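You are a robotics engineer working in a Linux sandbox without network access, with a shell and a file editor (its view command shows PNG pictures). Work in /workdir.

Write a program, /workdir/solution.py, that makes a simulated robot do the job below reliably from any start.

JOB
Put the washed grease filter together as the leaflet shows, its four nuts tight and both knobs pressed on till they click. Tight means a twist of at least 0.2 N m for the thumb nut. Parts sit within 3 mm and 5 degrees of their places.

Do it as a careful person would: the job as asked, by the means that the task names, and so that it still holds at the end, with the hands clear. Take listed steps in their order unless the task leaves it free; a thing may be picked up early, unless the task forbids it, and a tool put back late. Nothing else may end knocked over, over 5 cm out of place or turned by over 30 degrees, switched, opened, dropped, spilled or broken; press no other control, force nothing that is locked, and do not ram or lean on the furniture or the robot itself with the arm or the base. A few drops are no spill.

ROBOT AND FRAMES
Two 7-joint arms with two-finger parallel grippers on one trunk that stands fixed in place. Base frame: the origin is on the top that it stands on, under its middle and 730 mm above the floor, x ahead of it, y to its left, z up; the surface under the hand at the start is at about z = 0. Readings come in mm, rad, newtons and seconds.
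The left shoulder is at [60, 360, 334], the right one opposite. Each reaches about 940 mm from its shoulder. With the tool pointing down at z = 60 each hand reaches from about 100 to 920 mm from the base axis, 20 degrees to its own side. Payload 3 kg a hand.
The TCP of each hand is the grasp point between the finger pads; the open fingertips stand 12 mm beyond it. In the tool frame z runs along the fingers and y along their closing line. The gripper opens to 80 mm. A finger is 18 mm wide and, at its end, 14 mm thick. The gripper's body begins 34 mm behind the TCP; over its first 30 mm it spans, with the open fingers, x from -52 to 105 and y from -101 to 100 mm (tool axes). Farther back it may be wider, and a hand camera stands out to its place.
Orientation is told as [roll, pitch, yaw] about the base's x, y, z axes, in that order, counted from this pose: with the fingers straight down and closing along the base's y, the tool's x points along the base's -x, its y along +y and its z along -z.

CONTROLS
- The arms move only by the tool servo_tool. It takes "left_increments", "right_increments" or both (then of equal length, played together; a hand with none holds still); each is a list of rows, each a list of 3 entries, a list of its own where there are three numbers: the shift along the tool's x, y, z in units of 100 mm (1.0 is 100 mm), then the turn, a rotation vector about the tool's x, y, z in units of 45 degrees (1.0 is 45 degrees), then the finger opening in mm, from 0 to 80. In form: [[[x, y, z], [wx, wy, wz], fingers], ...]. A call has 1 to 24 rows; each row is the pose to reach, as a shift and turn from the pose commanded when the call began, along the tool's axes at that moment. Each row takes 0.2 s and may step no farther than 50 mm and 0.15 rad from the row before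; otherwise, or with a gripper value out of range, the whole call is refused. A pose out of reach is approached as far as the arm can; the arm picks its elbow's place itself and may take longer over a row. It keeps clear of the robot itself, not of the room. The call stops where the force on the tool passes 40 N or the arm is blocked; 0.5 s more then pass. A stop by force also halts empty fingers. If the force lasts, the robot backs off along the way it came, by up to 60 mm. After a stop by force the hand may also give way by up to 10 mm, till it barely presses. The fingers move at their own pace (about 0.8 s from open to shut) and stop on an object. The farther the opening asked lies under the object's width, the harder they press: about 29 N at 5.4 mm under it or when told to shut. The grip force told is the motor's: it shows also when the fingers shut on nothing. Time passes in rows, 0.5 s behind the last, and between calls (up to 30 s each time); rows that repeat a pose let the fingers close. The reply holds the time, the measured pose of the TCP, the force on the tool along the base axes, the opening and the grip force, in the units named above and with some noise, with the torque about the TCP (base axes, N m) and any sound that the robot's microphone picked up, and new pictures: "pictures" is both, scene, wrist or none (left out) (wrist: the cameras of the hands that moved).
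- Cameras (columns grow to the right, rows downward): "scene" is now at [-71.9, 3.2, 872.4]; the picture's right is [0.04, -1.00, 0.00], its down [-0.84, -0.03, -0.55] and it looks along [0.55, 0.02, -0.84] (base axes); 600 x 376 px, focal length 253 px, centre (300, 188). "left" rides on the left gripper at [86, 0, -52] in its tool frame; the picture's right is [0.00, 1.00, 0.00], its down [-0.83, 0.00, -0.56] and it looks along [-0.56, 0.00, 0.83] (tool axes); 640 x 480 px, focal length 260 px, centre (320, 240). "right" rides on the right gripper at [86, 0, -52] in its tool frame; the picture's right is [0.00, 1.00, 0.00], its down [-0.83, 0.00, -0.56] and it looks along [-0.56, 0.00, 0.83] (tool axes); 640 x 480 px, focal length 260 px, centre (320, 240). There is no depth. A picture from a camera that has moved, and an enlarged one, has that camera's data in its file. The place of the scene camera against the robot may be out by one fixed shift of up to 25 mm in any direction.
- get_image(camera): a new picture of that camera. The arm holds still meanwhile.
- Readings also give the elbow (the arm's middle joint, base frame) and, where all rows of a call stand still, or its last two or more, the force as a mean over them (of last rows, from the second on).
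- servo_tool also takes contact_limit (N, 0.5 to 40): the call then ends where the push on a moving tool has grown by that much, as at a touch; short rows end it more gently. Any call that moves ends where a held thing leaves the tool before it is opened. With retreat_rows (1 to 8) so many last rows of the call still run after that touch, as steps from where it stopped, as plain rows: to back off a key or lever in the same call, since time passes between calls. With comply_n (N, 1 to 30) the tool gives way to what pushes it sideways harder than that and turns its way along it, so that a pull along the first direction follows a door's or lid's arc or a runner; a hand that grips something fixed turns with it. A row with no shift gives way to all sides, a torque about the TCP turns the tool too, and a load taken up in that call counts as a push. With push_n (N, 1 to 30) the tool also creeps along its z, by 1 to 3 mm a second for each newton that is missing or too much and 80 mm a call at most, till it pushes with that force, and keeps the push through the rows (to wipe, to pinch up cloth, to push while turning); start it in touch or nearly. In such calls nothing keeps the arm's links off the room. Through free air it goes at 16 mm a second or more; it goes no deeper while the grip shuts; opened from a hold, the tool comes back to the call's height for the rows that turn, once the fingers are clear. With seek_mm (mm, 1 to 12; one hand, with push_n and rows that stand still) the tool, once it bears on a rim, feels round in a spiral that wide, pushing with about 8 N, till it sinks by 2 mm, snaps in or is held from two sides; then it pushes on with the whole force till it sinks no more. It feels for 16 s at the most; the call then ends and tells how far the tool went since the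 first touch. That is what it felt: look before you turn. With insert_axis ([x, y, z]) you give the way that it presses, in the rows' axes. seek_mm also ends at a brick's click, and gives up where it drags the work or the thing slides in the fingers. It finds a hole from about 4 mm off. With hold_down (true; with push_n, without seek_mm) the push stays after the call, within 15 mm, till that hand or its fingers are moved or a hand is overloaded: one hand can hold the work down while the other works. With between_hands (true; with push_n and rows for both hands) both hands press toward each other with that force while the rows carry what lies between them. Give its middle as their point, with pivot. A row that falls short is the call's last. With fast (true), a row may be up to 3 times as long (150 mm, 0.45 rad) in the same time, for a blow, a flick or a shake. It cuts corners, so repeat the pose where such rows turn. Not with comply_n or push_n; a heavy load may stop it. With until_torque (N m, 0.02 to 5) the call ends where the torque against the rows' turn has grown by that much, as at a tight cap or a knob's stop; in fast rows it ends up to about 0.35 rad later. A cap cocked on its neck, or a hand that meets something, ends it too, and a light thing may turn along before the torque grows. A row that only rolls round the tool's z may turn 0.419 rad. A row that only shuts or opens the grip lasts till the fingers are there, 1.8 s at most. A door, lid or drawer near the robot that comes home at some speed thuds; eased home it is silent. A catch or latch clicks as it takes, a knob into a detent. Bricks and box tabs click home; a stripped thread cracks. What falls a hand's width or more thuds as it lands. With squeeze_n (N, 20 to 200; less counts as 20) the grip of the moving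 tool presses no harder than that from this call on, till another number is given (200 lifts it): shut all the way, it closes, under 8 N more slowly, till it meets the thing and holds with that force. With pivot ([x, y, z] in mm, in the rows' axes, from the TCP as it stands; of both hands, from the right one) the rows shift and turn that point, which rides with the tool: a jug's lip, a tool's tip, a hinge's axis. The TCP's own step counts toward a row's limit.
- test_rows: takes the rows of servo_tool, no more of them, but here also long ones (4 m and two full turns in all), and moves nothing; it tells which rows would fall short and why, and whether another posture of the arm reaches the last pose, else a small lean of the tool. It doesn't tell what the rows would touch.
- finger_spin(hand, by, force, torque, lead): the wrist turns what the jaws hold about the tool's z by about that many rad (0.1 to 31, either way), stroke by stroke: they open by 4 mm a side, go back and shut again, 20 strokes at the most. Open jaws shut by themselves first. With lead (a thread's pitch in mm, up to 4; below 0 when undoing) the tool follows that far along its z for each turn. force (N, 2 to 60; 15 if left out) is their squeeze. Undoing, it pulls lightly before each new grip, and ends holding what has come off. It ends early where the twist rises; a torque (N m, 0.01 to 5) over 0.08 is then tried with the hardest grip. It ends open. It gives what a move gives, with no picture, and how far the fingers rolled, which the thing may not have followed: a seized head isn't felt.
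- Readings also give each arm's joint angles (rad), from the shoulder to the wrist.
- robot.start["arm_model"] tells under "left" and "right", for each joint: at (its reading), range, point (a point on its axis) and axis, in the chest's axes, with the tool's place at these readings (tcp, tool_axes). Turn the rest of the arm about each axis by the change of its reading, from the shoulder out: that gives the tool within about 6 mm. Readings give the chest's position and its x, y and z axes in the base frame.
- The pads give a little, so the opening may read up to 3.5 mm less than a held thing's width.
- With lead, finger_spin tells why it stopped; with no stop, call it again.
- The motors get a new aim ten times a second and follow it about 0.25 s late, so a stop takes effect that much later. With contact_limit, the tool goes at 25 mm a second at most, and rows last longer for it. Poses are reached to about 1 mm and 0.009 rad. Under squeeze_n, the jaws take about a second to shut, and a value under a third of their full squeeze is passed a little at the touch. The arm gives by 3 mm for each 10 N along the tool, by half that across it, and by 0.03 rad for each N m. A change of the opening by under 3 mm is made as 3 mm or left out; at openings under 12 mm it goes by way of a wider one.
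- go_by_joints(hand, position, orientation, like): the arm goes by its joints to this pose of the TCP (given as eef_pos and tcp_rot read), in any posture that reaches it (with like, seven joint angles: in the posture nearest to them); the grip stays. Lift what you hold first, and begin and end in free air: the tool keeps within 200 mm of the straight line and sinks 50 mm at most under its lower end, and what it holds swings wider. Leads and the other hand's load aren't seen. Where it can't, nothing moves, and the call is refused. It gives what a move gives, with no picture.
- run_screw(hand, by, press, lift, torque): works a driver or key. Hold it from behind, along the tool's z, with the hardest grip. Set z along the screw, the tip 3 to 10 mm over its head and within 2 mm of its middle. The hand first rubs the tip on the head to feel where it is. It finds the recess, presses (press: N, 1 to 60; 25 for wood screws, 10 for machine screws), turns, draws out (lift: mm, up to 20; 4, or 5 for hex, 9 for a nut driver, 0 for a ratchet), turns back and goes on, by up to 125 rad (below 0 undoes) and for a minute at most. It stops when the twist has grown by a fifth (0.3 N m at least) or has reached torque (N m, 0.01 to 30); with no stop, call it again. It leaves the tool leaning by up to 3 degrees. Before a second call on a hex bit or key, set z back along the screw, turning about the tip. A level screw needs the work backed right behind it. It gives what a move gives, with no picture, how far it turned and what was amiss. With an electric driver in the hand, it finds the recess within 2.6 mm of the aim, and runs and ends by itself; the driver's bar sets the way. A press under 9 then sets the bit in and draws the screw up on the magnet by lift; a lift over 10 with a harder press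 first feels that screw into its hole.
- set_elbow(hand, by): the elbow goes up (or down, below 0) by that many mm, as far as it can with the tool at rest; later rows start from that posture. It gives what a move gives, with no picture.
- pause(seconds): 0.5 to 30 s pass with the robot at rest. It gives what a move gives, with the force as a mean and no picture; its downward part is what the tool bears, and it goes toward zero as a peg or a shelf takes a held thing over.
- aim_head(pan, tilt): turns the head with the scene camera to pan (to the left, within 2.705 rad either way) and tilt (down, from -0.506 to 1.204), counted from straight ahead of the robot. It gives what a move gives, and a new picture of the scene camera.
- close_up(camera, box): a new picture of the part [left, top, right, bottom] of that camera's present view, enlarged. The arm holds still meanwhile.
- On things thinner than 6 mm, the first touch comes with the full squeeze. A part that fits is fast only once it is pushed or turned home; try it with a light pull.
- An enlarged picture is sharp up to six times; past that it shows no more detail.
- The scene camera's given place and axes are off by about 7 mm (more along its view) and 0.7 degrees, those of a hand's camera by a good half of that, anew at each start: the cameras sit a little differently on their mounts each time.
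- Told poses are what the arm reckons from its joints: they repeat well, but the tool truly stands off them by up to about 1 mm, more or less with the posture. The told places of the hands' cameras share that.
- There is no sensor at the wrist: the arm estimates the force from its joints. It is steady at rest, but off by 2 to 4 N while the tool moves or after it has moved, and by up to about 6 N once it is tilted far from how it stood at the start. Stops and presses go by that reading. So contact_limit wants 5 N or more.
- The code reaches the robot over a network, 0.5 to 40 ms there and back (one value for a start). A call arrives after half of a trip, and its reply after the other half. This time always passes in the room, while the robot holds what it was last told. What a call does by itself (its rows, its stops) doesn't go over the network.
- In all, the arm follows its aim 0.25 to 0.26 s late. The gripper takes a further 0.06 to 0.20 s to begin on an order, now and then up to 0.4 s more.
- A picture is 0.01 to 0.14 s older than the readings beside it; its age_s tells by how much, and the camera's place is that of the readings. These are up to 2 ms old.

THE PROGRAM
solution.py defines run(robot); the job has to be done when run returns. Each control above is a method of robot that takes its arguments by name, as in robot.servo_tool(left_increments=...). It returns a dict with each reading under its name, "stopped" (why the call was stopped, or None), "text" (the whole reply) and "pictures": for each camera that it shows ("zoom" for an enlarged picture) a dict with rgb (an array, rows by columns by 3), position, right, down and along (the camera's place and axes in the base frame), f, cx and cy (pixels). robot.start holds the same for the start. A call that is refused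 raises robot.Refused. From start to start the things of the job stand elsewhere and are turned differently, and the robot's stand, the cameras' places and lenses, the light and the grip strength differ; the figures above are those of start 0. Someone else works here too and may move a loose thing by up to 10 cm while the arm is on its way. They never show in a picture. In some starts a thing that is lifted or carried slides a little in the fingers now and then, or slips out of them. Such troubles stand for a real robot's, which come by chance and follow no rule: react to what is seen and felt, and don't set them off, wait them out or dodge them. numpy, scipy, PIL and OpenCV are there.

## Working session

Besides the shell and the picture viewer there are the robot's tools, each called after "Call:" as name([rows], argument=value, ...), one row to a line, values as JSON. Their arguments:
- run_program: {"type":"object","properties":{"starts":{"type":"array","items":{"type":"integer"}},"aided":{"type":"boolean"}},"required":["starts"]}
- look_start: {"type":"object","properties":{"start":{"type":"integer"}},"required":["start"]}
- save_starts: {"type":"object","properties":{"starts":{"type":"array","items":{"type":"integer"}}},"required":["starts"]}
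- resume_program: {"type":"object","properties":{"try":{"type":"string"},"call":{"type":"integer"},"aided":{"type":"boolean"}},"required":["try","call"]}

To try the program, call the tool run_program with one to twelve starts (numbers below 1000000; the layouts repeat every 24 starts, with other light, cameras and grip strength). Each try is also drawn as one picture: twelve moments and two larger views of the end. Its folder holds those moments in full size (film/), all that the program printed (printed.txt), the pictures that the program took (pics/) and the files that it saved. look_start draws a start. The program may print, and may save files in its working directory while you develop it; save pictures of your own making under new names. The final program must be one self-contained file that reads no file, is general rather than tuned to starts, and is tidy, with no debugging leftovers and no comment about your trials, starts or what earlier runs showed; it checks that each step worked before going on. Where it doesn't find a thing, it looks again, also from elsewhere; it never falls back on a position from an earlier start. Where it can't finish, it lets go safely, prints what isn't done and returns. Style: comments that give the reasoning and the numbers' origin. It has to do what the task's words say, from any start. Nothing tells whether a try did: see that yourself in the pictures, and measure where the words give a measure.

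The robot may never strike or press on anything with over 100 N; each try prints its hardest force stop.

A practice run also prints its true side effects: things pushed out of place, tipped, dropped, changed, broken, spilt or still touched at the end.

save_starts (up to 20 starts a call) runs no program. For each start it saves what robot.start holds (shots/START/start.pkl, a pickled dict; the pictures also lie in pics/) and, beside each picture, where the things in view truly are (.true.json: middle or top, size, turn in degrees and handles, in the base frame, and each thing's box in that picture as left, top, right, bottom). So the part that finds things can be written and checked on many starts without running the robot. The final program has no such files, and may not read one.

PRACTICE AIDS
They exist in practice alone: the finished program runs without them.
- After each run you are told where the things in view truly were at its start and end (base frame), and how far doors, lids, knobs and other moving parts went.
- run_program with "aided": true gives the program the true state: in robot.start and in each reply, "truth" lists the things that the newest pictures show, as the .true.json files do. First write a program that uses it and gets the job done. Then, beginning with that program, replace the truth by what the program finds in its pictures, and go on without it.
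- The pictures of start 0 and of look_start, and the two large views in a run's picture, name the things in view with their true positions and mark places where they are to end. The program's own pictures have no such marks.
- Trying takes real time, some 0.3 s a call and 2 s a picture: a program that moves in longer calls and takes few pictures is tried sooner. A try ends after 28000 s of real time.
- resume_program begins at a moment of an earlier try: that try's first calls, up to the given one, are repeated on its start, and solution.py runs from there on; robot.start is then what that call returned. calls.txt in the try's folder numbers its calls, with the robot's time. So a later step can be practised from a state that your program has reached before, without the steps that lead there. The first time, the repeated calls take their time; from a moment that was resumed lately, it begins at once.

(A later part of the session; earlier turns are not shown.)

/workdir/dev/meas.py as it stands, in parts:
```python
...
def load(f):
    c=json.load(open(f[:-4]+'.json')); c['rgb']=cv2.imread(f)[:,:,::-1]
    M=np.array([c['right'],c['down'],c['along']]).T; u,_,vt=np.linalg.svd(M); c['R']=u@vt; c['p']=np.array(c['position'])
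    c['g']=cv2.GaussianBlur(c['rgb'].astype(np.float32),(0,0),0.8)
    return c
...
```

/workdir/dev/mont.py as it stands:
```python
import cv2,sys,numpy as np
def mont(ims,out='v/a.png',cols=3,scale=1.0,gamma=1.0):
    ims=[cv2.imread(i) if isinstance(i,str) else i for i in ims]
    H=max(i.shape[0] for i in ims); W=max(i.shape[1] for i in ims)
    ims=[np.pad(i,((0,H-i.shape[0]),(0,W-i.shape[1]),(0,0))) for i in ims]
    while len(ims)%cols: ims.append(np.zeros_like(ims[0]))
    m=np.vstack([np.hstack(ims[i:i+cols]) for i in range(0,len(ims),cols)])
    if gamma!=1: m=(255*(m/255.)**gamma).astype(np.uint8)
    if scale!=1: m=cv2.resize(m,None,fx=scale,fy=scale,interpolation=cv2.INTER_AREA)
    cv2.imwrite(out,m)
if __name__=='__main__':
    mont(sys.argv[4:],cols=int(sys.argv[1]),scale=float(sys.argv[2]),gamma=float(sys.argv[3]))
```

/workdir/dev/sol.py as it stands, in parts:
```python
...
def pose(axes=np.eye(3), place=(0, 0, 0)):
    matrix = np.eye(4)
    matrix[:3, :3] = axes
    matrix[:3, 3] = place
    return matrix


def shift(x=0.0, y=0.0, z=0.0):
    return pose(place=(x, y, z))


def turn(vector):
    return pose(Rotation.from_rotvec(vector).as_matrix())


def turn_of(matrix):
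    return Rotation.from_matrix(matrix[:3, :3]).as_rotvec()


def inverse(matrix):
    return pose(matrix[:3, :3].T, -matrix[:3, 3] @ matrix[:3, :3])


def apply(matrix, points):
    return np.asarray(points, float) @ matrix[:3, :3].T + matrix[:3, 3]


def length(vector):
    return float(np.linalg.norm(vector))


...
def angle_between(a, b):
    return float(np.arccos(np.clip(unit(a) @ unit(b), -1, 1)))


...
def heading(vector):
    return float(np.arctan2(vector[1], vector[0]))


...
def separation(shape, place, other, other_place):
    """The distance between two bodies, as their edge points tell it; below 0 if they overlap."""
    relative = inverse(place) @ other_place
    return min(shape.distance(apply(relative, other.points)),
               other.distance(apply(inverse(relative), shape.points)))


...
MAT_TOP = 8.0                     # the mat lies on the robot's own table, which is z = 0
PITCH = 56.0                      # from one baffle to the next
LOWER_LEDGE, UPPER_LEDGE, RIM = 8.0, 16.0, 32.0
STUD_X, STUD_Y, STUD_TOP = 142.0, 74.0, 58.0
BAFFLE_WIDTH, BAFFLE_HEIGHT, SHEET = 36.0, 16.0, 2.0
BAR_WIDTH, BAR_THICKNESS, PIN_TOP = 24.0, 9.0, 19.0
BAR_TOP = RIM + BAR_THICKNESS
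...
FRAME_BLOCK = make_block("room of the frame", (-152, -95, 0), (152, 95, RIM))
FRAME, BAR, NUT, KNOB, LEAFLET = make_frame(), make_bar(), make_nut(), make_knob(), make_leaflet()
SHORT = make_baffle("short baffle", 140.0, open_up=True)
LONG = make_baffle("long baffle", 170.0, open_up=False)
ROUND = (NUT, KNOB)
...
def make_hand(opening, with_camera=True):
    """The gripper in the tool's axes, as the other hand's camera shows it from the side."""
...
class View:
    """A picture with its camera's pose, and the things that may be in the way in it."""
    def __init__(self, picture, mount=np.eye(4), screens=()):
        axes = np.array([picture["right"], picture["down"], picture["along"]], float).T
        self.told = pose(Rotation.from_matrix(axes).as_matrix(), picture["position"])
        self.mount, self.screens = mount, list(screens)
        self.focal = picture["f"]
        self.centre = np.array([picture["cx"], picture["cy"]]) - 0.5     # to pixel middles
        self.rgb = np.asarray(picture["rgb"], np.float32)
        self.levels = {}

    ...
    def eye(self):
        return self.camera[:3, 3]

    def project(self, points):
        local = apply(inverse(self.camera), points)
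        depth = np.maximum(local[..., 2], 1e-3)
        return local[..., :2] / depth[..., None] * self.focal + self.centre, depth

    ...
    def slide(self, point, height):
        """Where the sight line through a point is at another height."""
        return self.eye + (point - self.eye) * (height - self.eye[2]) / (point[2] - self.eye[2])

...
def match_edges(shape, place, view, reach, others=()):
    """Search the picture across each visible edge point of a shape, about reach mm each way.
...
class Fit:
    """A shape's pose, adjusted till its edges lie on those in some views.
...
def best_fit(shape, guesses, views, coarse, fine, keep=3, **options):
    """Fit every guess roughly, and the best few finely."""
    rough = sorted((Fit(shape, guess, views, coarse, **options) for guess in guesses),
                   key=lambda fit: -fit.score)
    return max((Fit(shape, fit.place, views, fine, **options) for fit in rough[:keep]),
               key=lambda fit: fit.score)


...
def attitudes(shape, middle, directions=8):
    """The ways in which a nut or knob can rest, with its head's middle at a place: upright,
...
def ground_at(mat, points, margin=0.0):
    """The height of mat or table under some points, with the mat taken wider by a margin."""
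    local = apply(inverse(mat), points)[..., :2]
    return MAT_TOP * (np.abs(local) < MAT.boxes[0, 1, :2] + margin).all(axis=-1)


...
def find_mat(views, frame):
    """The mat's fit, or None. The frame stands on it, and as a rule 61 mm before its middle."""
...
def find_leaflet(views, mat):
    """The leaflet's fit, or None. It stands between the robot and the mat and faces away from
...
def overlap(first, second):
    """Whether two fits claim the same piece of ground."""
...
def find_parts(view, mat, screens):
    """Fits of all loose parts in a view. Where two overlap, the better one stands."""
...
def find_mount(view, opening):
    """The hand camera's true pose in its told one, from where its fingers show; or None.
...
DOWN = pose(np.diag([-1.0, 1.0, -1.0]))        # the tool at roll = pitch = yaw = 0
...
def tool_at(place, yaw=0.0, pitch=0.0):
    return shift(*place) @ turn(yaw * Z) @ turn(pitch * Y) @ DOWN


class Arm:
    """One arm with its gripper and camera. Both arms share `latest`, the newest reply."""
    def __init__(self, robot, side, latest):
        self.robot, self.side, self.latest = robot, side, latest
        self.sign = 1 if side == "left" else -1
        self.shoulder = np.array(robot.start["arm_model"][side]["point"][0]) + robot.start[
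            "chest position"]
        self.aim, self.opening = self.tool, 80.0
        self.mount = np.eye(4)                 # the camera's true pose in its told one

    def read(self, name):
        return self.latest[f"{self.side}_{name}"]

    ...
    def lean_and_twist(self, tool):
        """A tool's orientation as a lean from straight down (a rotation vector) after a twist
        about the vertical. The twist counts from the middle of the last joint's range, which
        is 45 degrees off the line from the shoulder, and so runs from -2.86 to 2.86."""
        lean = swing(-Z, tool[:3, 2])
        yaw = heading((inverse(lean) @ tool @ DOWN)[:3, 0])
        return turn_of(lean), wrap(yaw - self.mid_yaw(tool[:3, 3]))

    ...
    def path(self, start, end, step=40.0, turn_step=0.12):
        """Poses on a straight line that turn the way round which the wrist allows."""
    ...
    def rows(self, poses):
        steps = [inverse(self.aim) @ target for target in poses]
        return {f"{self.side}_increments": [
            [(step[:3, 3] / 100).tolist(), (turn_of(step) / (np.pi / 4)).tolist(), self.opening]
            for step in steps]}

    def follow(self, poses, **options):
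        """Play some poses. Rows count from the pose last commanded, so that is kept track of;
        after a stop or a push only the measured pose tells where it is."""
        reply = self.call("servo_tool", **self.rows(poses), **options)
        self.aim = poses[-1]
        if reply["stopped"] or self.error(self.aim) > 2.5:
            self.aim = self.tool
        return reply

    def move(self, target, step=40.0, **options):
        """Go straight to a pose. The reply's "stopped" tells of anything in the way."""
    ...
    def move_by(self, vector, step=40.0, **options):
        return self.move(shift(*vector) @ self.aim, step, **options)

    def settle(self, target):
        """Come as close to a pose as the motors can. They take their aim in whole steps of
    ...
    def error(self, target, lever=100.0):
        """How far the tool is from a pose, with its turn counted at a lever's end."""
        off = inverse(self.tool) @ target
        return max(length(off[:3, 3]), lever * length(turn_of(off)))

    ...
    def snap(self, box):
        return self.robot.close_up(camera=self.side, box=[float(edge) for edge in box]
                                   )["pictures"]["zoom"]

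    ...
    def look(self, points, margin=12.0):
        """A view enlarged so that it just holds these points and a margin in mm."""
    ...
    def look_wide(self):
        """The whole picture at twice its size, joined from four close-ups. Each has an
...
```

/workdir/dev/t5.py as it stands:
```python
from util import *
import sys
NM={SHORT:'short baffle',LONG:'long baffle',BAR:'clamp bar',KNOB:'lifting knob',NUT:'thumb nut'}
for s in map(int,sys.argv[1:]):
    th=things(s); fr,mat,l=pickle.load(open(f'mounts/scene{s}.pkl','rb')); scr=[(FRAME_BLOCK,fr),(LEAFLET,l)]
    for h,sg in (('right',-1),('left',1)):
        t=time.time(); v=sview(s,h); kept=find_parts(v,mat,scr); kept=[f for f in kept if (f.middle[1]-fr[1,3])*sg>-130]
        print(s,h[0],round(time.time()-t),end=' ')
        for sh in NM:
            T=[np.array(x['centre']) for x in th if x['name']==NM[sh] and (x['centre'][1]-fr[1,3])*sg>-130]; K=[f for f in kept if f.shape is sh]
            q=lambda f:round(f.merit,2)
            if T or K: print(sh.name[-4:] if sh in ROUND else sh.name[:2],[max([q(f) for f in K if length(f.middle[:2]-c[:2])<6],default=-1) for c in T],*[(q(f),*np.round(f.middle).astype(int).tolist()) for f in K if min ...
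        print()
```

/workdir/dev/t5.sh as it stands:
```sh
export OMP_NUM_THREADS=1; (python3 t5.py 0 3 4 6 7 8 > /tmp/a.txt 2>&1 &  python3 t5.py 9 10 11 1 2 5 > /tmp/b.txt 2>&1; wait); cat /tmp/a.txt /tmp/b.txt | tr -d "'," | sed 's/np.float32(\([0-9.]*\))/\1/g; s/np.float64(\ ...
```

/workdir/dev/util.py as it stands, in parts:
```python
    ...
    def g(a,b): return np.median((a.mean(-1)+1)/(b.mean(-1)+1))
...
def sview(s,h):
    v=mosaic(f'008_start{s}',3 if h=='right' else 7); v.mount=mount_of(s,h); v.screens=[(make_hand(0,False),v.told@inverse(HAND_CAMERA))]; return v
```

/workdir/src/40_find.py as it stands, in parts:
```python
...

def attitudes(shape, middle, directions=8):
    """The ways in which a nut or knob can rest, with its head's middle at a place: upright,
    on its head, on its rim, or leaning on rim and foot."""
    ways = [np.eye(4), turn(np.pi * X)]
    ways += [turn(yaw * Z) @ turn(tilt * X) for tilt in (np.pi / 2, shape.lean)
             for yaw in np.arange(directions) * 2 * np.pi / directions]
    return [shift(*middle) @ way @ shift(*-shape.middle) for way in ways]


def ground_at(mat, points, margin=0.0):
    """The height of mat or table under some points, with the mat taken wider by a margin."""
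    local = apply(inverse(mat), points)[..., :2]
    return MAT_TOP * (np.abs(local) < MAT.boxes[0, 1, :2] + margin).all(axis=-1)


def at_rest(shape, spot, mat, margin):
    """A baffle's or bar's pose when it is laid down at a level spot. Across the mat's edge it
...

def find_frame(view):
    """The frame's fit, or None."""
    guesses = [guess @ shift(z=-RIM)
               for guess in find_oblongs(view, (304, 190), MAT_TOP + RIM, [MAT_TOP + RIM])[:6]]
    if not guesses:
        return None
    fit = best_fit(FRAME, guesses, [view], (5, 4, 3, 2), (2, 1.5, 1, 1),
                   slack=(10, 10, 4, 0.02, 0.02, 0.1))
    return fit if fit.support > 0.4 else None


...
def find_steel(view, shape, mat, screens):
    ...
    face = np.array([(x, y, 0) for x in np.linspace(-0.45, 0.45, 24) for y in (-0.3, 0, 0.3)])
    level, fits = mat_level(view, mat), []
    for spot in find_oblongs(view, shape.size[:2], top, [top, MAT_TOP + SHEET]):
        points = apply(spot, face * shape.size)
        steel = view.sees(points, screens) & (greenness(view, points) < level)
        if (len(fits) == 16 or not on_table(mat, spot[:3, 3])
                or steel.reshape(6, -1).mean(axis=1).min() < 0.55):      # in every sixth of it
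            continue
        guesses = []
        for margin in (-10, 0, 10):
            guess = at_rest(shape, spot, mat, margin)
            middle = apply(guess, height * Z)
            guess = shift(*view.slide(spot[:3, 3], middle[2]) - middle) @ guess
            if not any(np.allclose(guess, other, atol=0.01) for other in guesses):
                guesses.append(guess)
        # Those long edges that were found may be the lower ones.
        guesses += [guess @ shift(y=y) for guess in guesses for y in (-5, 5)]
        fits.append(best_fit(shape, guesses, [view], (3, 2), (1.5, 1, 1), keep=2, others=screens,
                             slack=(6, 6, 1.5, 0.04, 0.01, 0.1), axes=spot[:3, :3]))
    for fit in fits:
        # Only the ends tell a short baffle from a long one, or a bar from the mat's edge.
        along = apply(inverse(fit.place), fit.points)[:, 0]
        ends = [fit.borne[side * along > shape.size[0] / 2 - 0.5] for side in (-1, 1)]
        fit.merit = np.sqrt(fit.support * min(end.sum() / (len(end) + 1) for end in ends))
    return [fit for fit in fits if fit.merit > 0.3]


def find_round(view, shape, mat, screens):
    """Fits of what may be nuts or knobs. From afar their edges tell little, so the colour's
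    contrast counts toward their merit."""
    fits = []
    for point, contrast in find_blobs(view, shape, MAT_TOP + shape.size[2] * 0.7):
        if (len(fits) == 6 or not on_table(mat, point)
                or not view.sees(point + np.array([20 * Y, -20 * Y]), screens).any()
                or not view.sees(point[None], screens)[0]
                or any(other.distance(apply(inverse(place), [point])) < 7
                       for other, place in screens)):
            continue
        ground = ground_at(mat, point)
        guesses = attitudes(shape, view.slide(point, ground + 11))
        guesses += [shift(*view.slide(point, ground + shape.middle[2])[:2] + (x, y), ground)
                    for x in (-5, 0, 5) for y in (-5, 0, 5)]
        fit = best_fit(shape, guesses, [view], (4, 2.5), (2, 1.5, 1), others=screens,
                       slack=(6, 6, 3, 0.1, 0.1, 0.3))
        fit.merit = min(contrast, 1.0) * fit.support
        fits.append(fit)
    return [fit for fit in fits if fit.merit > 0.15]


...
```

```bash
cd /workdir && python3 - <<'EOF'
import re
s=open('src/50_arm.py').read()
s=s.replace('''        self.shoulder = np.array(robot.start["arm_model"][side]["point"][0]) + robot.start[
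            "chest position"]
''','''        self.shoulder = np.array([60.0, 360.0 * self.sign, 334.0])
''')
s=s.replace('''    def follow(self, poses, **options):''','''    def strain(self, tool):
        """Below 1 where the arm should reach a pose. It reaches 806 mm over the table."""
        wrist = apply(tool, -200 * Z) - self.shoulder
        return max(np.hypot(*wrist[:2]) / 800, abs(self.lean_and_twist(tool)[1]) / 2.7)

    def reaches(self, *targets):
        """Ask the robot whether it could go through these poses in turn."""
        poses = [self.aim]
        for target in targets:
            poses += self.path(poses[-1], target, 400.0, 1.2)
        try:
            return "every row is in reach" in self.robot.test_rows(**self.rows(poses[1:]))["text"]
        except self.robot.Refused:
            return False

    def follow(self, poses, **options):''')
open('src/50_arm.py','w').write(s)
EOF
cat > src/60_plan.py <<'EOF'
# ------------------------------------------------------- what lies where, and how to take it

class Miss(Exception):
    """A step didn't work. The job looks again and tries anew."""


class Seat:
    """A place that a part has to end in, in the frame's axes."""

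    def __init__(self, shape, x, y, z, first_touch):
        self.shape, self.filled = shape, False
        self.place = shift(x, y, z) @ turn(np.pi / 2 * Z * (shape in (SHORT, LONG)))
        self.lead_in = first_touch - z         # how far over its seat the part meets the frame


def make_seats():
    """In the leaflet's order. Outer baffles come first, while the fingers have room there."""
    seats = [Seat(SHORT, PITCH * k, 0, LOWER_LEDGE, UPPER_LEDGE + 9) for k in (-2, 2, -1, 1, 0)]
    seats += [Seat(LONG, PITCH * k, 0, UPPER_LEDGE, RIM) for k in (-1.5, 1.5, -0.5, 0.5)]
    seats += [Seat(BAR, 0, y, RIM, STUD_TOP) for y in (STUD_Y, -STUD_Y)]
    seats += [Seat(NUT, x, y, BAR_TOP, STUD_TOP) for y in (STUD_Y, -STUD_Y)
              for x in (STUD_X, -STUD_X)]
    return seats + [Seat(KNOB, 0, y, BAR_TOP, RIM + PIN_TOP) for y in (STUD_Y, -STUD_Y)]


class Bench:
    """What is known of the things on the table."""

    def __init__(self):
        self.frame = self.mat = self.leaflet = None
        self.seats, self.loose = make_seats(), []

    def seated(self):
        return [(seat.shape, self.frame @ seat.place) for seat in self.seats if seat.filled]

    def things(self, but=None):
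        return ([(FRAME, self.frame), (LEAFLET, self.leaflet)] + self.seated()
                + [(part.shape, part.place) for part in self.loose if part is not but])

    def over_ground(self, shape, place):
        points = apply(place, shape.points)
        return float((points[:, 2] - ground_at(self.mat, points, 3.0)).min())

    def room(self, shape, place, but=None):
        """The free room round a body. The ground is well known, so a gap to it counts double;
        the leaflet is known least well, so a gap to it counts half."""
        room = 2 * self.over_ground(shape, place)
        for other, other_place in self.things(but):
            if other is LEAFLET:
                room = min(room, separation(shape, place, other, other_place) / 2)
            elif length(other_place[:2, 3] - place[:2, 3]) < 330:
                room = min(room, separation(shape, place, other, other_place))
        return room


class Grip:
    """A way to hold a part: the tool's pose in the part's axes, the width between the pads,
    and the play left on each side of it as the fingers come down."""

    def __init__(self, tool, width, play, cost):
        self.tool, self.width, self.cost = tool, width, cost + 0.7 * (7 - play)
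        self.open_hand = make_hand(width + 2 * play)
        self.opening, self.release = width + 2 * play, width + 6
        self.hand = make_hand(self.release)


def steel_grips(shape):
    """Across the width, or on one wall of a short baffle, since the outer slots leave no room
    for a finger. The fingertips come to 5 mm over a baffle's underside, 7 mm inside its
    channel, and 2 mm over a bar's. Off the middle the part's weight may turn it in the pads."""
    holds = {SHORT: [(0, 17, BAFFLE_WIDTH, 0)] + [(y, 19, SHEET, 3) for y in (-17, 17)],
             LONG: [(0, 17, BAFFLE_WIDTH, 0)], BAR: [(0, 14, BAR_WIDTH, 0)]}[shape]
    return [Grip(tool_at((x, y, z + higher), yaw), width, play, cost + abs(x) / 8 + higher)
            for y, z, width, cost in holds for x in (0, -16, 16, -32, 32, -48, 48)
            for higher in (0, 2, 4) for play in (7, 4.5, 3) for yaw in (0, np.pi)]


def round_grips(shape):
    """Across the head and along the axis, as a nut or knob is put on."""
    return [Grip(tool_at(shape.middle + 4 * Z, yaw), shape.size[0], play, 0)
            for yaw in np.arange(24) * np.pi / 12 for play in (7, 4)]


def righting_grips(part, bench):
    """Grips on a nut or knob that is not upright: across its head, with the tool leaning as
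    far toward the part's top as the ground allows. Leaning back the other way then turns it
    by some 80 degrees, from its head to its side or from its side to its foot."""
    axis, middle = part.place[:3, 2], part.middle
    yaws = (np.arange(24) * np.pi / 12 if abs(axis[2]) > 0.9
            else heading(axis) + np.array([0, np.pi]))
    grips = []
    for yaw in yaws:
        for pitch in np.radians(np.arange(-35, 51, 5)):
            tool = tool_at(middle, yaw, pitch) @ shift(z=-3)
            for play in (7, 4):
                hand = make_hand(part.shape.size[0] + 2 * play)
                raised = shift(z=max(0, 2 - bench.over_ground(hand, tool))) @ tool
                x, _, z = apply(inverse(raised), middle)
                if abs(x) < 8.5 and z < 11:                 # still between the pads
                    grips.append(Grip(inverse(part.place) @ raised, part.shape.size[0], play,
                                      20 * angle_between(-tool[:3, 2], axis) + np.hypot(x, z) / 2))
    return grips


def crowding(arm, room, tool):
    """What it costs to work with so little room and so far out; inf where it can't be done."""
    strain = arm.strain(tool)
    if room < 1 or strain > 1:
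        return np.inf
    return 1.5 * max(0, 6 - room) + 30 * max(0, strain - 0.85) + 3 * strain


def seatings(bench, seat, grip):
    """The part's poses in its seat that look alike; one for each way the hand may stand."""
    count = 24 if seat.shape in ROUND else 2
    return [bench.frame @ seat.place @ turn(2 * np.pi * k / count * Z) for k in range(count)]


def best_seating(bench, arm, seat, grip):
    """The cost of the best way to stand at the seat with this grip, and the part's pose."""
    options = [(crowding(arm, bench.room(grip.hand, goal @ grip.tool), goal @ grip.tool), goal)
               for goal in seatings(bench, seat, grip) if arm.strain(goal @ grip.tool) <= 1]
    return min(options, key=lambda option: option[0], default=(np.inf, None))


def plan_pick(bench, arms, part, seat):
    """An arm and a grip for a part, and whether they take it straight to its seat. If nothing
    does, because it lies the wrong way up, too tightly or too far off, it is laid down first."""
    shape = part.shape
    upright = part.place[2, 2] > 0.9
    plain = round_grips(shape) if shape in ROUND else steel_grips(shape)
    for direct, grips in ((True, plain * int(upright)),
                          (False, plain if upright else righting_grips(part, bench))):
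        options = []
        for arm in arms:
            # A round part turns freely at its seat, so all its grips fare alike there.
            at_seat = best_seating(bench, arm, seat, plain[0])[0] if shape in ROUND else None
            for grip in sorted(grips, key=lambda grip: grip.cost):
                tool = part.place @ grip.tool
                if arm.strain(tool) > 1 or (len(options) > 12 and grip.cost > sorted(
                        option[0] for option in options)[4]):
                    continue
                cost = grip.cost + crowding(arm, bench.room(grip.open_hand, tool, part), tool)
                if direct and cost < np.inf:
                    cost += at_seat or best_seating(bench, arm, seat, grip)[0]
                if cost < np.inf:
                    # Little turning from where the hand is saves time and keeps plans steady.
                    options.append((cost + 0.6 * length(turn_of(inverse(arm.aim) @ tool))
                                    + 2 * (length(arm.aim[:2, 3] - tool[:2, 3]) > 80), arm, grip))
        for cost, arm, grip in sorted(options, key=lambda option: option[0])[:8]:
            tool = part.place @ grip.tool
            if arm.reaches(shift(z=90) @ tool, tool):
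                return arm, grip, direct
    raise Miss(f"no way to take a {shape.name}")
EOF
cat > src/70_job.py <<'EOF'
# ------------------------------------------------------------------------------------ job

CLEAR_HEIGHT = MAT_TOP + BAR_TOP + 24 + 8      # 8 mm over the knobs of the finished filter
TOUCH = 7.0                                    # N; the force reading wanders by up to 4


def corners(shape, place):
    low, high = shape.points.min(axis=0), shape.points.max(axis=0)
    return apply(place, [(x, y, z) for x in (low[0], high[0]) for y in (low[1], high[1])
                         for z in (low[2], high[2])])


class Job:
    def __init__(self, robot):
        self.robot, latest = robot, dict(robot.start)
        self.arms = [Arm(robot, side, latest) for side in ("right", "left")]
        self.bench = Bench()
        self.load = None           # the held part's shape and its pose in the tool's axes

    # -- moving about

    def bodies(self, arm, tool):
        bodies = [(make_hand(arm.opening), tool)]
        return bodies + ([(self.load[0], tool @ self.load[1])] if self.load else [])

    def raised(self, arm, tool):
        """The pose, higher if need be, so that hand and load pass over everything."""
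        lowest = min(apply(place, shape.points)[:, 2].min() for shape, place in self.bodies(arm, tool))
        return shift(z=max(0, CLEAR_HEIGHT - lowest)) @ tool

    def route(self, arm, start, end):
        """Stations from one pose to another: straight, or round the leaflet."""
        def berth(stations):
            return min(separation(shape, place, LEAFLET, self.bench.leaflet)
                       for a, b in zip([start] + stations, stations)
                       for tool in arm.path(a, b) for shape, place in self.bodies(arm, tool))

        if self.bench.leaflet is None:
            return [end]
        routes = [[end]] + [[shift(max(0, self.bench.leaflet[0, 3] + ahead - tool[0, 3])) @ tool
                             for tool in (start, end)] + [end] for ahead in (100, 160, 220)]
        return max(routes, key=lambda stations: min(berth(stations), 20))

    def travel(self, arm, target):
        """Up, across and down to a pose in free air; the other arm makes way first."""
        for other in self.arms:
            if other is not arm and length(other.aim[:3, 3] - target[:3, 3]) < 400:
                self.park(other)
        self.carry(arm, target)

    def carry(self, arm, target):
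        start, end = self.raised(arm, arm.aim), self.raised(arm, target)
        for station in [start] + self.route(arm, start, end) + [target]:
            if np.abs(station - arm.aim).max() > 1e-3:
                self.check_way(arm.move(station))
        if arm.error(target) > 8:
            raise Miss("a pose was out of reach")

    def check_way(self, reply):
        if reply["stopped"]:
            raise Miss(reply["stopped"])

    def park(self, arm):
        load, self.load = self.load, None
        self.carry(arm, tool_at((400, 540 * arm.sign, 330)))
        self.load = load

    def lower(self, arm, target):
        """Go on to a pose gently. Tells how much of the way was left when something touched."""
        arm.move(target, 2.5, contact_limit=TOUCH)
        return arm.tool[2, 3] - target[2, 3]

    # -- looking

    def overview(self, arm, x, y, z=410.0):
        """A wide view from a station. Pitched by 0.3 rad, the camera looks nearly straight
        down, and the open fingers stay at the picture's edge."""
        arm.opening = 80.0
        self.travel(arm, tool_at((x, y, z), 0, 0.3))
        view = arm.look_wide()
        if not arm.calibrated and arm.gap > 78:
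            mount = find_mount(View(view.picture), arm.gap)
            if mount is not None:
                arm.mount = view.mount = mount
                arm.calibrated = True
        return view

    def survey(self):
        """Find frame, mat and leaflet, and then the parts."""
        bench, views = self.bench, []
        for arm, x, y in ((self.arms[0], 500, -330), (self.arms[1], 500, 230),
                          (self.arms[0], 450, -50), (self.arms[1], 600, 50),
                          (self.arms[0], 400, -250), (self.arms[1], 400, 300)):
            views.append(self.overview(arm, x, y))
            if len(views) > 1 and self.find_furnishings(views):
                break
        else:
            raise Miss("frame, mat or leaflet wasn't found")
        for view in views:
            self.note_parts(view)

    def find_furnishings(self, views):
        bench = self.bench
        frames = [fit for fit in map(find_frame, views) if fit]
        if not frames:
            return False
        bench.frame = self.fit_frame(views, max(frames, key=lambda fit: fit.score).place).place
        mat = find_mat(views, bench.frame)
        if not mat:
            return False
        bench.mat = mat.place
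        nearest = sorted(views, key=lambda view: abs(view.eye[1] - bench.frame[1, 3]))
        leaflet = find_leaflet(nearest, bench.mat)
        bench.leaflet = leaflet and leaflet.place
        return bool(leaflet)

    def fit_frame(self, views, guess, others=()):
        """The frame stands level on the mat; only the arm's own errors make it seem not to."""
        level = shift(*guess[:2, 3], MAT_TOP) @ turn(heading(guess[:3, 0]) * Z)
        return Fit(FRAME, level, views, (3, 2, 1.2, 0.8, 0.6), (4, 4, 1, 0.004, 0.004, 0.02),
                   self.bench.seated() + list(others) if self.bench.frame is not None else ())

    def note_parts(self, view):
        bench = self.bench
        for fit in find_parts(view, bench.mat, [(FRAME_BLOCK, bench.frame), (LEAFLET, bench.leaflet)]):
            rivals = [part for part in bench.loose if overlap(fit, part)]
            if all(fit.merit > part.merit for part in rivals):
                bench.loose = [part for part in bench.loose if part not in rivals] + [fit]
        log("parts", [(p.shape.name[:2] + p.shape.name[-1], round(p.merit, 2), *np.round(p.middle).astype(int).tolist()) for p in bench.loose])

    def inspect(self, arm, part, roughly):
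        """Fit a loose part anew in a close view; if it isn't there, it is struck off."""
        bench, shape = self.bench, part.shape
        view = arm.look(corners(shape, part.place), 25 if roughly else 12)
        guesses = [part.place]
        if roughly and shape in ROUND:
            guesses += [guess for x in (-6, 0, 6) for y in (-6, 0, 6) for guess in attitudes(
                shape, np.r_[part.middle[:2] + (x, y), ground_at(bench.mat, part.middle) + 11], 8)]
        elif roughly:
            guesses += [part.place @ shift(x, y) for x in (-6, 0, 6) for y in (-6, 0, 6)]
        fit = best_fit(shape, guesses, [view], (3, 2, 1.5) if roughly else (1.5,), (1.2, 0.8, 0.6),
                       slack=(6, 6, 2, 0.1, 0.1, 0.2), others=bench.things(part))
        log("inspect", shape.name, round(fit.support, 2), show(fit.place), "was", show(part.place))
        keep(view, [(shape, fit.place)])
        bench.loose.remove(part)
        if fit.support < 0.35:
            raise Miss(f"a {shape.name} isn't where it was")
        fit.merit = max(part.merit, fit.support)
        bench.loose.append(fit)
        return fit

    def inspect_load(self, arm, view):
        """Fit the held part anew. The pads leave it free to slide and turn in their plane."""
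        shape, held = self.load
        tool = arm.tool
        fit = best_fit(shape, [tool @ shift(x, 0, z) @ held for x in (0, -4, 4) for z in (0, 4)],
                       [view], (2.5, 1.5), (1, 0.7, 0.5), slack=(6, 1, 2, 0.02, 0.1, 0.02),
                       axes=tool[:3, :3])
        log("load", round(fit.support, 2), show(inverse(held) @ inverse(tool) @ fit.place), "gap", arm.gap)
        keep(view, [(shape, fit.place)])
        if fit.support < 0.3:
            raise Miss(f"the {shape.name} isn't in the fingers")
        self.load = shape, inverse(tool) @ fit.place

    # -- taking and placing

    def choose(self, seat):
        """The surest of the known parts that fit a seat."""
        parts = [part for part in self.bench.loose if part.shape is seat.shape]
        if not parts:
            raise Miss(f"no {seat.shape.name} was found")
        goal = (self.bench.frame @ seat.place)[:3, 3]
        return max(parts, key=lambda part: min(part.merit, 0.5) - length(part.middle - goal) / 5e3)

    def pick(self, part, seat):
        """Take a part up. Gives the arm, the grip and whether it can go straight to its seat."""
        bench = self.bench
        arm, grip, direct = None, None, None
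        nearest = min(self.arms, key=lambda arm: length(part.middle - arm.shoulder))
        try:
            arm, grip, direct = plan_pick(bench, self.arms, part, seat)
            above = shift(z=95) @ part.place @ grip.tool
        except Miss:
            arm, above = nearest, tool_at(part.middle + 110 * Z)
        arm.opening = 60.0
        self.travel(arm, above)
        part = self.inspect(arm, part, roughly=True)
        arm, grip, direct = plan_pick(bench, self.arms, part, seat)
        log("pick", arm.side, direct, show(grip.tool @ DOWN), grip.opening)
        arm.opening = grip.opening
        above = shift(z=45) @ part.place @ grip.tool
        if arm.error(above) > 70:
            self.travel(arm, above)
        else:
            self.check_way(arm.move(above))
        before = part.place
        part = self.inspect(arm, part, roughly=False)
        tool = part.place @ grip.tool
        if part.shape in ROUND:            # its turn about its own axis is of no account
            tool = shift(*(part.middle - apply(before, part.shape.middle))) @ before @ grip.tool
        self.check_way(arm.move(shift(z=24) @ tool))
        arm.settle(shift(z=24) @ tool)
        short = self.lower(arm, shift(z=-24) @ arm.aim)
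        if short > 3:
            arm.move_by(30 * Z)
            raise Miss("the fingers met something on their way down")
        arm.grip(0)
        log("shut", arm.gap, arm.read("grasp_force"), show(inverse(tool) @ arm.tool))
        self.load = part.shape, inverse(grip.tool)
        bench.loose.remove(part)
        if abs(arm.gap + 1.5 - grip.width) > 4:
            arm.grip(grip.opening)
            self.load = None
            raise Miss(f"the fingers didn't close on the {part.shape.name}")
        return arm, grip, direct

    def aim_at(self, arm, seat, goal, height):
        """Measure load and frame in one view, and give the tool's pose that holds the load so
        high over its seat. goal tells which way round it goes in."""
        bench = self.bench
        way = inverse(bench.frame) @ goal
        view = arm.view(arm.snap([0, 0, 640, 480]))
        self.inspect_load(arm, view)
        fit = self.fit_frame([view], bench.frame, [(self.load[0], arm.tool @ self.load[1])])
        log("frame", round(fit.support, 2), len(fit.points), show(inverse(bench.frame) @ fit.place))
        keep(view, [(FRAME, fit.place)])
        if fit.support < 0.3:
            raise Miss("the frame isn't where it was")
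        bench.frame = fit.place
        return shift(z=height) @ bench.frame @ way @ inverse(self.load[1])

    def lay_in(self, arm, grip, seat):
        """Set a held baffle or bar into its seat."""
        bench = self.bench
        goal = best_seating(bench, arm, seat, grip)[1]
        way = inverse(bench.frame) @ goal
        self.travel(arm, self.raised(arm, goal @ inverse(self.load[1])))
        height = seat.lead_in + 4
        self.check_way(arm.move(self.aim_at(arm, seat, goal, height)))
        tool = self.aim_at(arm, seat, bench.frame @ way, height)
        arm.settle(tool)
        log("settled", show(inverse(tool) @ arm.tool))
        short = self.lower(arm, shift(z=-height - 2) @ arm.aim)
        log("lowered", short, arm.read("wrist_force"), arm.read("torque"))
        tool = self.aim_at(arm, seat, bench.frame @ way, 0)
        log("seated", show(inverse(tool) @ arm.tool))
        arm.grip(grip.release)
        self.load = None
        arm.move_by(70 * Z)
        seat.filled = True

    def fill(self, seat):
        arm, grip, direct = self.pick(self.choose(seat), seat)
        self.lay_in(arm, grip, seat)


def run(robot):
    job = Job(robot)
    job.survey()
    for seat in job.bench.seats[:11]:
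        job.fill(seat)
    for arm in job.arms:
        job.park(arm)
EOF
cat > dev/debug.py <<'EOF'

import time as _time
np.set_printoptions(precision=2, suppress=True, linewidth=200)
_T0 = _time.time(); _N = [0]
def log(*a):
    print(f"{_time.time()-_T0:4.0f}", *[round(float(x), 2) if isinstance(x, (float, np.floating)) else x for x in a], flush=True)
def show(p):
    return "(%.1f %.1f %.1f|%.1f %.1f %.1f)" % (*p[:3, 3], *np.degrees(turn_of(p)))
def keep(view, items):
    im = np.clip(255 * (view.rgb[:, :, ::-1] / 255) ** 0.75, 0, 255).astype(np.uint8).copy()
    for sh, pl in items:
        P, N, off, w = match_edges(sh, pl, view, 0.6)
        for u, q in zip(view.project(P)[0], w):
            cv2.circle(im, tuple(np.round(u * 16).astype(int).tolist()), 14, (0, 255, 0) if q > .4 else (0, 0, 255), -1, cv2.LINE_AA, 4)
    _N[0] += 1
    cv2.imwrite(f"k{_N[0]:03d}.jpg", im); print("   k", _N[0], end=" ")
EOF
python3 - <<'EOF'
s=open('/workdir/src/50_arm.py').read()
s=s.replace("""        self.mount = np.eye(4)                 # the camera's true pose in its told one
""","""        self.mount, self.calibrated = np.eye(4), False     # the camera's true pose in its told one
""")
open('/workdir/src/50_arm.py','w').write(s)
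s=open('/workdir/src/30_vision.py').read()
s=s.replace("self.mount, self.screens = mount, list(screens)","self.picture, self.mount, self.screens = picture, mount, list(screens)")
open('/workdir/src/30_vision.py','w').write(s)
EOF
cat > dev/build.sh <<'EOF'
cd /workdir; cat src/*.py dev/debug.py $@ > solution.py; cp solution.py dev/sol.py
EOF
sh dev/build.sh; cd dev; cat > t7.py <<'EOF'
from util import *
class R: 
    start=None
    class Refused(Exception): pass
    def test_rows(s,**k): return dict(text='every row is in reach')
import sys
NM={'short baffle':SHORT,'long baffle':LONG,'clamp bar':BAR}
for s in map(int,sys.argv[1:]):
    r=R(); r.start=pickle.load(open(f'/workdir/shots/{s}/start.pkl','rb'))
    j=Job(r); b=j.bench; b.frame,b.mat,b.leaflet=pickle.load(open(f'mounts/scene{s}.pkl','rb')); b.frame[2,3]=8
    f=f'mounts/parts{s}.pkl'
    for h in ('right','left'): j.note_parts(sview(s,h))
    for seat in b.seats:
        t=time.time()
        try:
            p=j.choose(seat); a,g,d=plan_pick(b,j.arms,p,seat)
            print(seat.shape.name,show(p.place),a.side,d,show(g.tool@DOWN),g.opening,round(b.room(g.open_hand,p.place@g.tool,p),1),round(best_seating(b,a,seat,g)[0],1),round(time.time()-t,1)); b.loose.remove(p); seat.filled=True
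        except Miss as e: print(seat.shape.name,e)
EOF
OMP_NUM_THREADS=1 python3 t7.py 1
```

```text
  10 parts [('clr', np.float64(0.77), 632, 19, 11), ('clr', np.float64(0.77), 576, 19, 11), ('she', np.float64(0.75), 432, -240, 14), ('she', np.float64(0.68), 351, -277, 15), ('she', np.float64(0.64), 589, -210, 15), ('she', np.float64(0.63), 498, -240, 15), ('she', np.float64(0.6), 623, -431, 14), ('knb', np.float32(0.67), 461, -350, 24), ('knb', np.float32(0.48), 427, -420, 24), ('knb', 0.37, 532, 200, 19), ('knb', np.float32(0.34), 457, 200, 18), ('knb', 0.18, 596, 199, 18)]
  20 parts [('clr', np.float64(0.77), 632, 19, 11), ('clr', np.float64(0.77), 576, 19, 11), ('she', np.float64(0.75), 432, -240, 14), ('she', np.float64(0.68), 351, -277, 15), ('she', np.float64(0.64), 589, -210, 15), ('she', np.float64(0.63), 498, -240, 15), ('she', np.float64(0.6), 623, -431, 14), ('knb', np.float32(0.67), 461, -350, 24), ('knb', np.float32(0.48), 427, -420, 24), ('loe', np.float64(0.89), 385, 289, 16), ('loe', np.float64(0.88), 456, 289, 16), ('loe', np.float64(0.79), 596, 290, 16), ('loe', np.float64(0.79), 525, 290, 16), ('tht', 0.85, 329, 417, 22), ('tht', 0.8, 395, 465, 21), ('tht', 0.73, 659, 285, 20), ('tht', 0.69, 647, 430, 21), ('knb', np.float32(0.17), 686, 470, 11), ('knb', 0.17, 691, -337, 11)]
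short baffle (432.1 -240.3 6.2|0.0 0.1 90.2) right True (0.0 -17.0 19.0|0.0 0.0 0.0) 16.0 7.6 1.9 3.4
short baffle (589.9 -211.0 7.0|-4.7 -1.7 45.0) right True (0.0 -17.0 19.0|0.0 0.0 0.0) 16.0 11.0 2.3 5.3
short baffle (497.8 -240.1 6.9|1.2 1.6 90.2) right True (0.0 17.0 19.0|0.0 0.0 0.0) 16.0 11.3 1.9 3.9
short baffle (351.3 -277.0 6.6|-1.3 -1.1 83.9) right True (0.0 -17.0 19.0|0.0 0.0 0.0) 16.0 10.8 2.1 4.3
short baffle (622.6 -430.5 6.3|0.3 -0.1 93.1) right True (0.0 0.0 17.0|0.0 0.0 0.0) 50.0 6.3 7.0 4.6
long baffle (456.7 289.4 7.9|-2.3 -2.6 90.2) left True (0.0 0.0 17.0|0.0 0.0 180.0) 50.0 5.5 2.1 2.5
long baffle (385.3 289.1 7.7|1.2 1.2 90.4) left True (0.0 0.0 17.0|0.0 0.0 180.0) 50.0 7.3 1.7 2.3
long baffle (525.3 289.8 8.4|0.5 0.5 90.2) left True (0.0 0.0 17.0|0.0 0.0 180.0) 50.0 9.7 6.9 2.4
long baffle (595.9 290.2 8.2|-0.3 -0.4 90.3) left True (0.0 0.0 17.0|0.0 0.0 180.0) 50.0 7.8 6.8 2.1
clamp bar (575.9 18.6 6.9|1.9 2.0 90.2) left True (0.0 0.0 18.0|0.0 0.0 180.0) 30.0 4.9 1.7 1.1
clamp bar (632.2 18.9 6.9|1.2 1.3 90.2) left True (0.0 0.0 18.0|0.0 0.0 180.0) 38.0 7.9 2.1 1.1
thumb nut (328.7 417.0 11.9|-0.7 3.1 -0.3) left True (0.0 0.0 14.5|0.0 0.0 0.0) 39.0 10.9 3.9 0.4
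thumb nut (658.8 285.6 9.9|1.0 -0.8 0.0) left True (0.0 0.0 14.5|0.0 0.0 0.0) 39.0 7.4 4.7 0.5
thumb nut (647.0 430.8 11.0|1.9 -1.5 -0.2) left True (0.0 0.0 14.5|0.0 0.0 0.0) 39.0 8.2 4.4 0.4
thumb nut (395.6 464.9 10.6|1.6 -0.7 -0.0) left True (0.0 0.0 14.5|0.0 0.0 0.0) 39.0 8.1 5.0 0.5
knob (461.3 -350.1 7.1|-0.9 -2.0 -0.3) right True (0.0 0.0 20.5|0.0 0.0 0.0) 41.0 13.5 1.8 0.5
knob (426.9 -420.7 7.2|-1.5 -0.5 -0.6) right True (0.0 0.0 20.5|0.0 0.0 0.0) 41.0 13.5 2.2 0.5
```

```bash
cd /workdir && python3 - <<'EOF'
s=open('src/70_job.py').read()
a=s.index("        guesses = [part.place]\n"); b=s.index('        log("inspect"')
s=s[:a]+'''        guesses = [part.place]
        if roughly:
            spots = [shift(x, y) for x in (-6, 0, 6) for y in (-6, 0, 6)]
            guesses = [spot @ guess for spot in spots
                       for guess in ways_to_lie(shape, part.place, bench.mat)]
        fit = best_fit(shape, guesses, [view], (3, 2, 1.5) if roughly else (1.5,), (1.2, 0.8, 0.6),
                       others=bench.things(part), **resting(shape, part.place))
'''+s[b:]
open('src/70_job.py','w').write(s)
s=open('src/40_find.py').read()
a=s.index("def attitudes("); b=s.index("def ground_at(")
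s=s[:a]+s[b:]
a=s.index("def find_frame(")
s=s[:a]+'''def ways_to_lie(shape, place, mat):
    """The poses in which a part can rest at about this place. A nut or knob stands upright,
    on its head or on its rim, or leans on rim and foot. Near the mat's edge, which is known
    only to some mm, a part may or may not lie on the mat."""
    middle, ways = apply(place, shape.middle), []
    for margin in (-8, 0, 8):
        if shape in ROUND:
            turns = [np.eye(4), turn(np.pi * X)] + [
                turn(yaw * Z) @ turn(tilt * X) @ turn(-yaw * Z) for tilt in (np.pi / 2, shape.lean)
                for yaw in np.arange(8) * np.pi / 4]
            lying = [shift(*middle) @ way @ shift(*-shape.middle) for way in turns]
            lying = [shift(z=ground_at(mat, middle, margin) - apply(way, shape.points)[:, 2].min())
                     @ way for way in lying]
        else:
            lying = [at_rest(shape, shift(*middle) @ turn(heading(place[:3, 0]) * Z), mat, margin)]
        ways += [way for way in lying if not any(np.allclose(way, w, atol=0.01) for w in ways)]
    return ways


def resting(shape, place):
    """Options for the fit of a part at rest: it may be off along the ground, but hardly in
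    height or tilt."""
    tilts = (0.05, 0.05, 0.4) if shape in ROUND else (0.03, 0.005, 0.1)
    return dict(slack=(6, 6, 0.7, *tilts), axes=turn(heading(place[:3, 0]) * Z)[:3, :3])


'''+s[a:]
a=s.index("        guesses = []\n        for margin in (-10, 0, 10):"); b=s.index("    for fit in fits:\n        # Only the ends")
s=s[:a]+'''        guesses = []
        for guess in ways_to_lie(shape, spot, mat):
            middle = apply(guess, height * Z)
            guess = shift(*view.slide(spot[:3, 3], middle[2]) - middle) @ guess
            # Those long edges that were found may be the lower ones.
            guesses += [guess @ shift(y=y) for y in (0, -5, 5)]
        fits.append(best_fit(shape, guesses, [view], (3, 2), (1.5, 1, 1), keep=2, others=screens,
                             **resting(shape, spot)))
'''+s[b:]
a=s.index("        ground = ground_at(mat, point)\n"); b=s.index("        fit.merit = min(contrast")
s=s[:a]+'''        spot = shift(*view.slide(point, ground_at(mat, point) + 12) - shape.middle)
        ways = ways_to_lie(shape, spot, mat)
        # Its shadow draws the spot off by up to 12 mm.
        guesses = ways + [shift(x, y) @ way for way in ways if abs(way[2, 2]) > 0.9
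                          for x in (-8, 0, 8) for y in (-8, 0, 8)]
        fit = best_fit(shape, guesses, [view], (4, 2.5), (2, 1.5, 1), others=screens,
                       **resting(shape, spot))
'''+s[b:]
s=s.replace("len(fits) == 6 or","len(fits) == 10 or")
open('src/40_find.py','w').write(s)
EOF
sh dev/build.sh; cd dev; sh t5.sh
```

```text
0 r 12 sh [0.74 0.76 0.63 0.54 0.63] cl [0.74 0.72] knob [0.24 0.49] (0.2 353 -274 22) 
0 l 12 lo [0.84 0.85 0.77 0.7] cl [0.65 0.68] knob [] (0.21 703 178 14) (0.2 279 733 14)  nut [0.67 0.55] (0.72 465 441 19) (0.68 602 284 19) 
3 r 10 sh [0.74 0.51 0.58 0.6 0.64] cl [0.74 0.69] knob [-1 0.75] (0.29 733 -402 14) (0.26 744 -238 16) 
3 l 10 lo [0.85 0.69 0.71 0.72] cl [0.71 0.68] knob [] (0.18 393 172 22) (0.16 743 141 25)  nut [0.45 -1] (0.67 625 250 21) 
4 r 10 sh [0.6 0.64 0.56 0.56 0.52] cl [0.66 0.67] knob [0.77 0.68] (0.26 740 -419 14) 
4 l 11 lo [0.89 0.71 0.76 0.8] cl [0.71 0.68] knob [] (0.27 743 165 14)  nut [0.63 0.64] (0.67 269 305 11) (0.52 565 333 13) 
6 r 14 sh [0.64 0.63 0.58 0.57 0.61] cl [0.78 0.77] knob [0.63 0.62] 
6 l 15 lo [0.71 0.89 0.8 0.81] cl [0.59 0.59]  nut [0.84 0.82] (0.75 630 401 19) (0.55 617 475 11) 
7 r 13 sh [0.7 0.43 0.59 -1 0.61] cl [0.73 0.74] knob [0.27 0.39] 
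7 l 15 lo [0.5 0.69 0.73 -1] cl [0.6 0.59] knob [] (0.19 623 532 13) (0.18 374 413 21) (0.18 509 269 21)  nut [0.6 0.6] (0.76 331 320 19) (0.72 475 433 19) 
8 r 15 sh [0.74 0.73 0.55 0.57 0.58] cl [0.55 0.56] knob [0.75 0.59] (0.18 334 -315 22) (0.18 334 -349 22) 
8 l 12 lo [0.84 0.82 0.72 0.78] cl [-1 -1]  nut [0.46 0.33] (0.88 431 332 19) (0.78 643 263 19) 
9 r 12 sh [0.69 0.63 0.49 0.51 0.56] cl [0.72 0.72] knob [0.55 0.58] 
9 l 13 lo [0.64 0.77 0.79 0.81] cl [0.61 0.66]  nut [0.8 0.7] (0.77 441 491 19) (0.76 396 272 19) 
10 r 10 sh [0.68 0.44 0.55 0.51 0.58] cl [0.74 0.73] knob [0.69 0.66] 
10 l 11 lo [0.9 0.87 0.75 0.8] cl [0.6 0.58] knob [] (0.18 682 208 14) (0.17 682 255 14)  nut [0.69 0.37] (0.88 328 199 19) (0.86 333 364 19) 
11 r 10 sh [0.65 0.71 0.62 0.62 0.59] cl [0.79 0.78] knob [0.75 0.71] (0.22 706 -395 14) 
11 l 12 lo [0.64 0.66 0.77 0.81] cl [0.62 0.59]  nut [0.84 0.69] (0.87 415 299 19) (0.74 562 440 19) 
1 r 16 sh [0.66 0.73 0.63 0.59 0.6] cl [0.78 0.78] knob [0.48 0.28] 
1 l 14 lo [0.89 0.88 0.79 0.79] cl [0.62 0.6] knob [] (0.18 685 469 14)  nut [0.78 0.71] (0.8 329 419 19) (0.66 648 431 19) 
2 r 15 sh [0.67 0.77 0.52 0.59 0.57] cl [0.74 -1] knob [0.52 0.48] 
2 l 14 lo [0.77 0.83 0.78 0.81] cl [0.61 0.6]  nut [0.74 0.83] (0.79 653 268 19) (0.47 642 483 13) 
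5 r 13 sh [0.56 0.76 0.64 0.56 0.57] cl [-1 -1] knob [0.64 0.75] (0.16 641 -117 22) 
5 l 12 lo [0.89 0.84 0.77 0.82] cl [0.67 0.68]  nut [0.82 0.72] (0.92 349 225 19) (0.46 313 418 12) 
```

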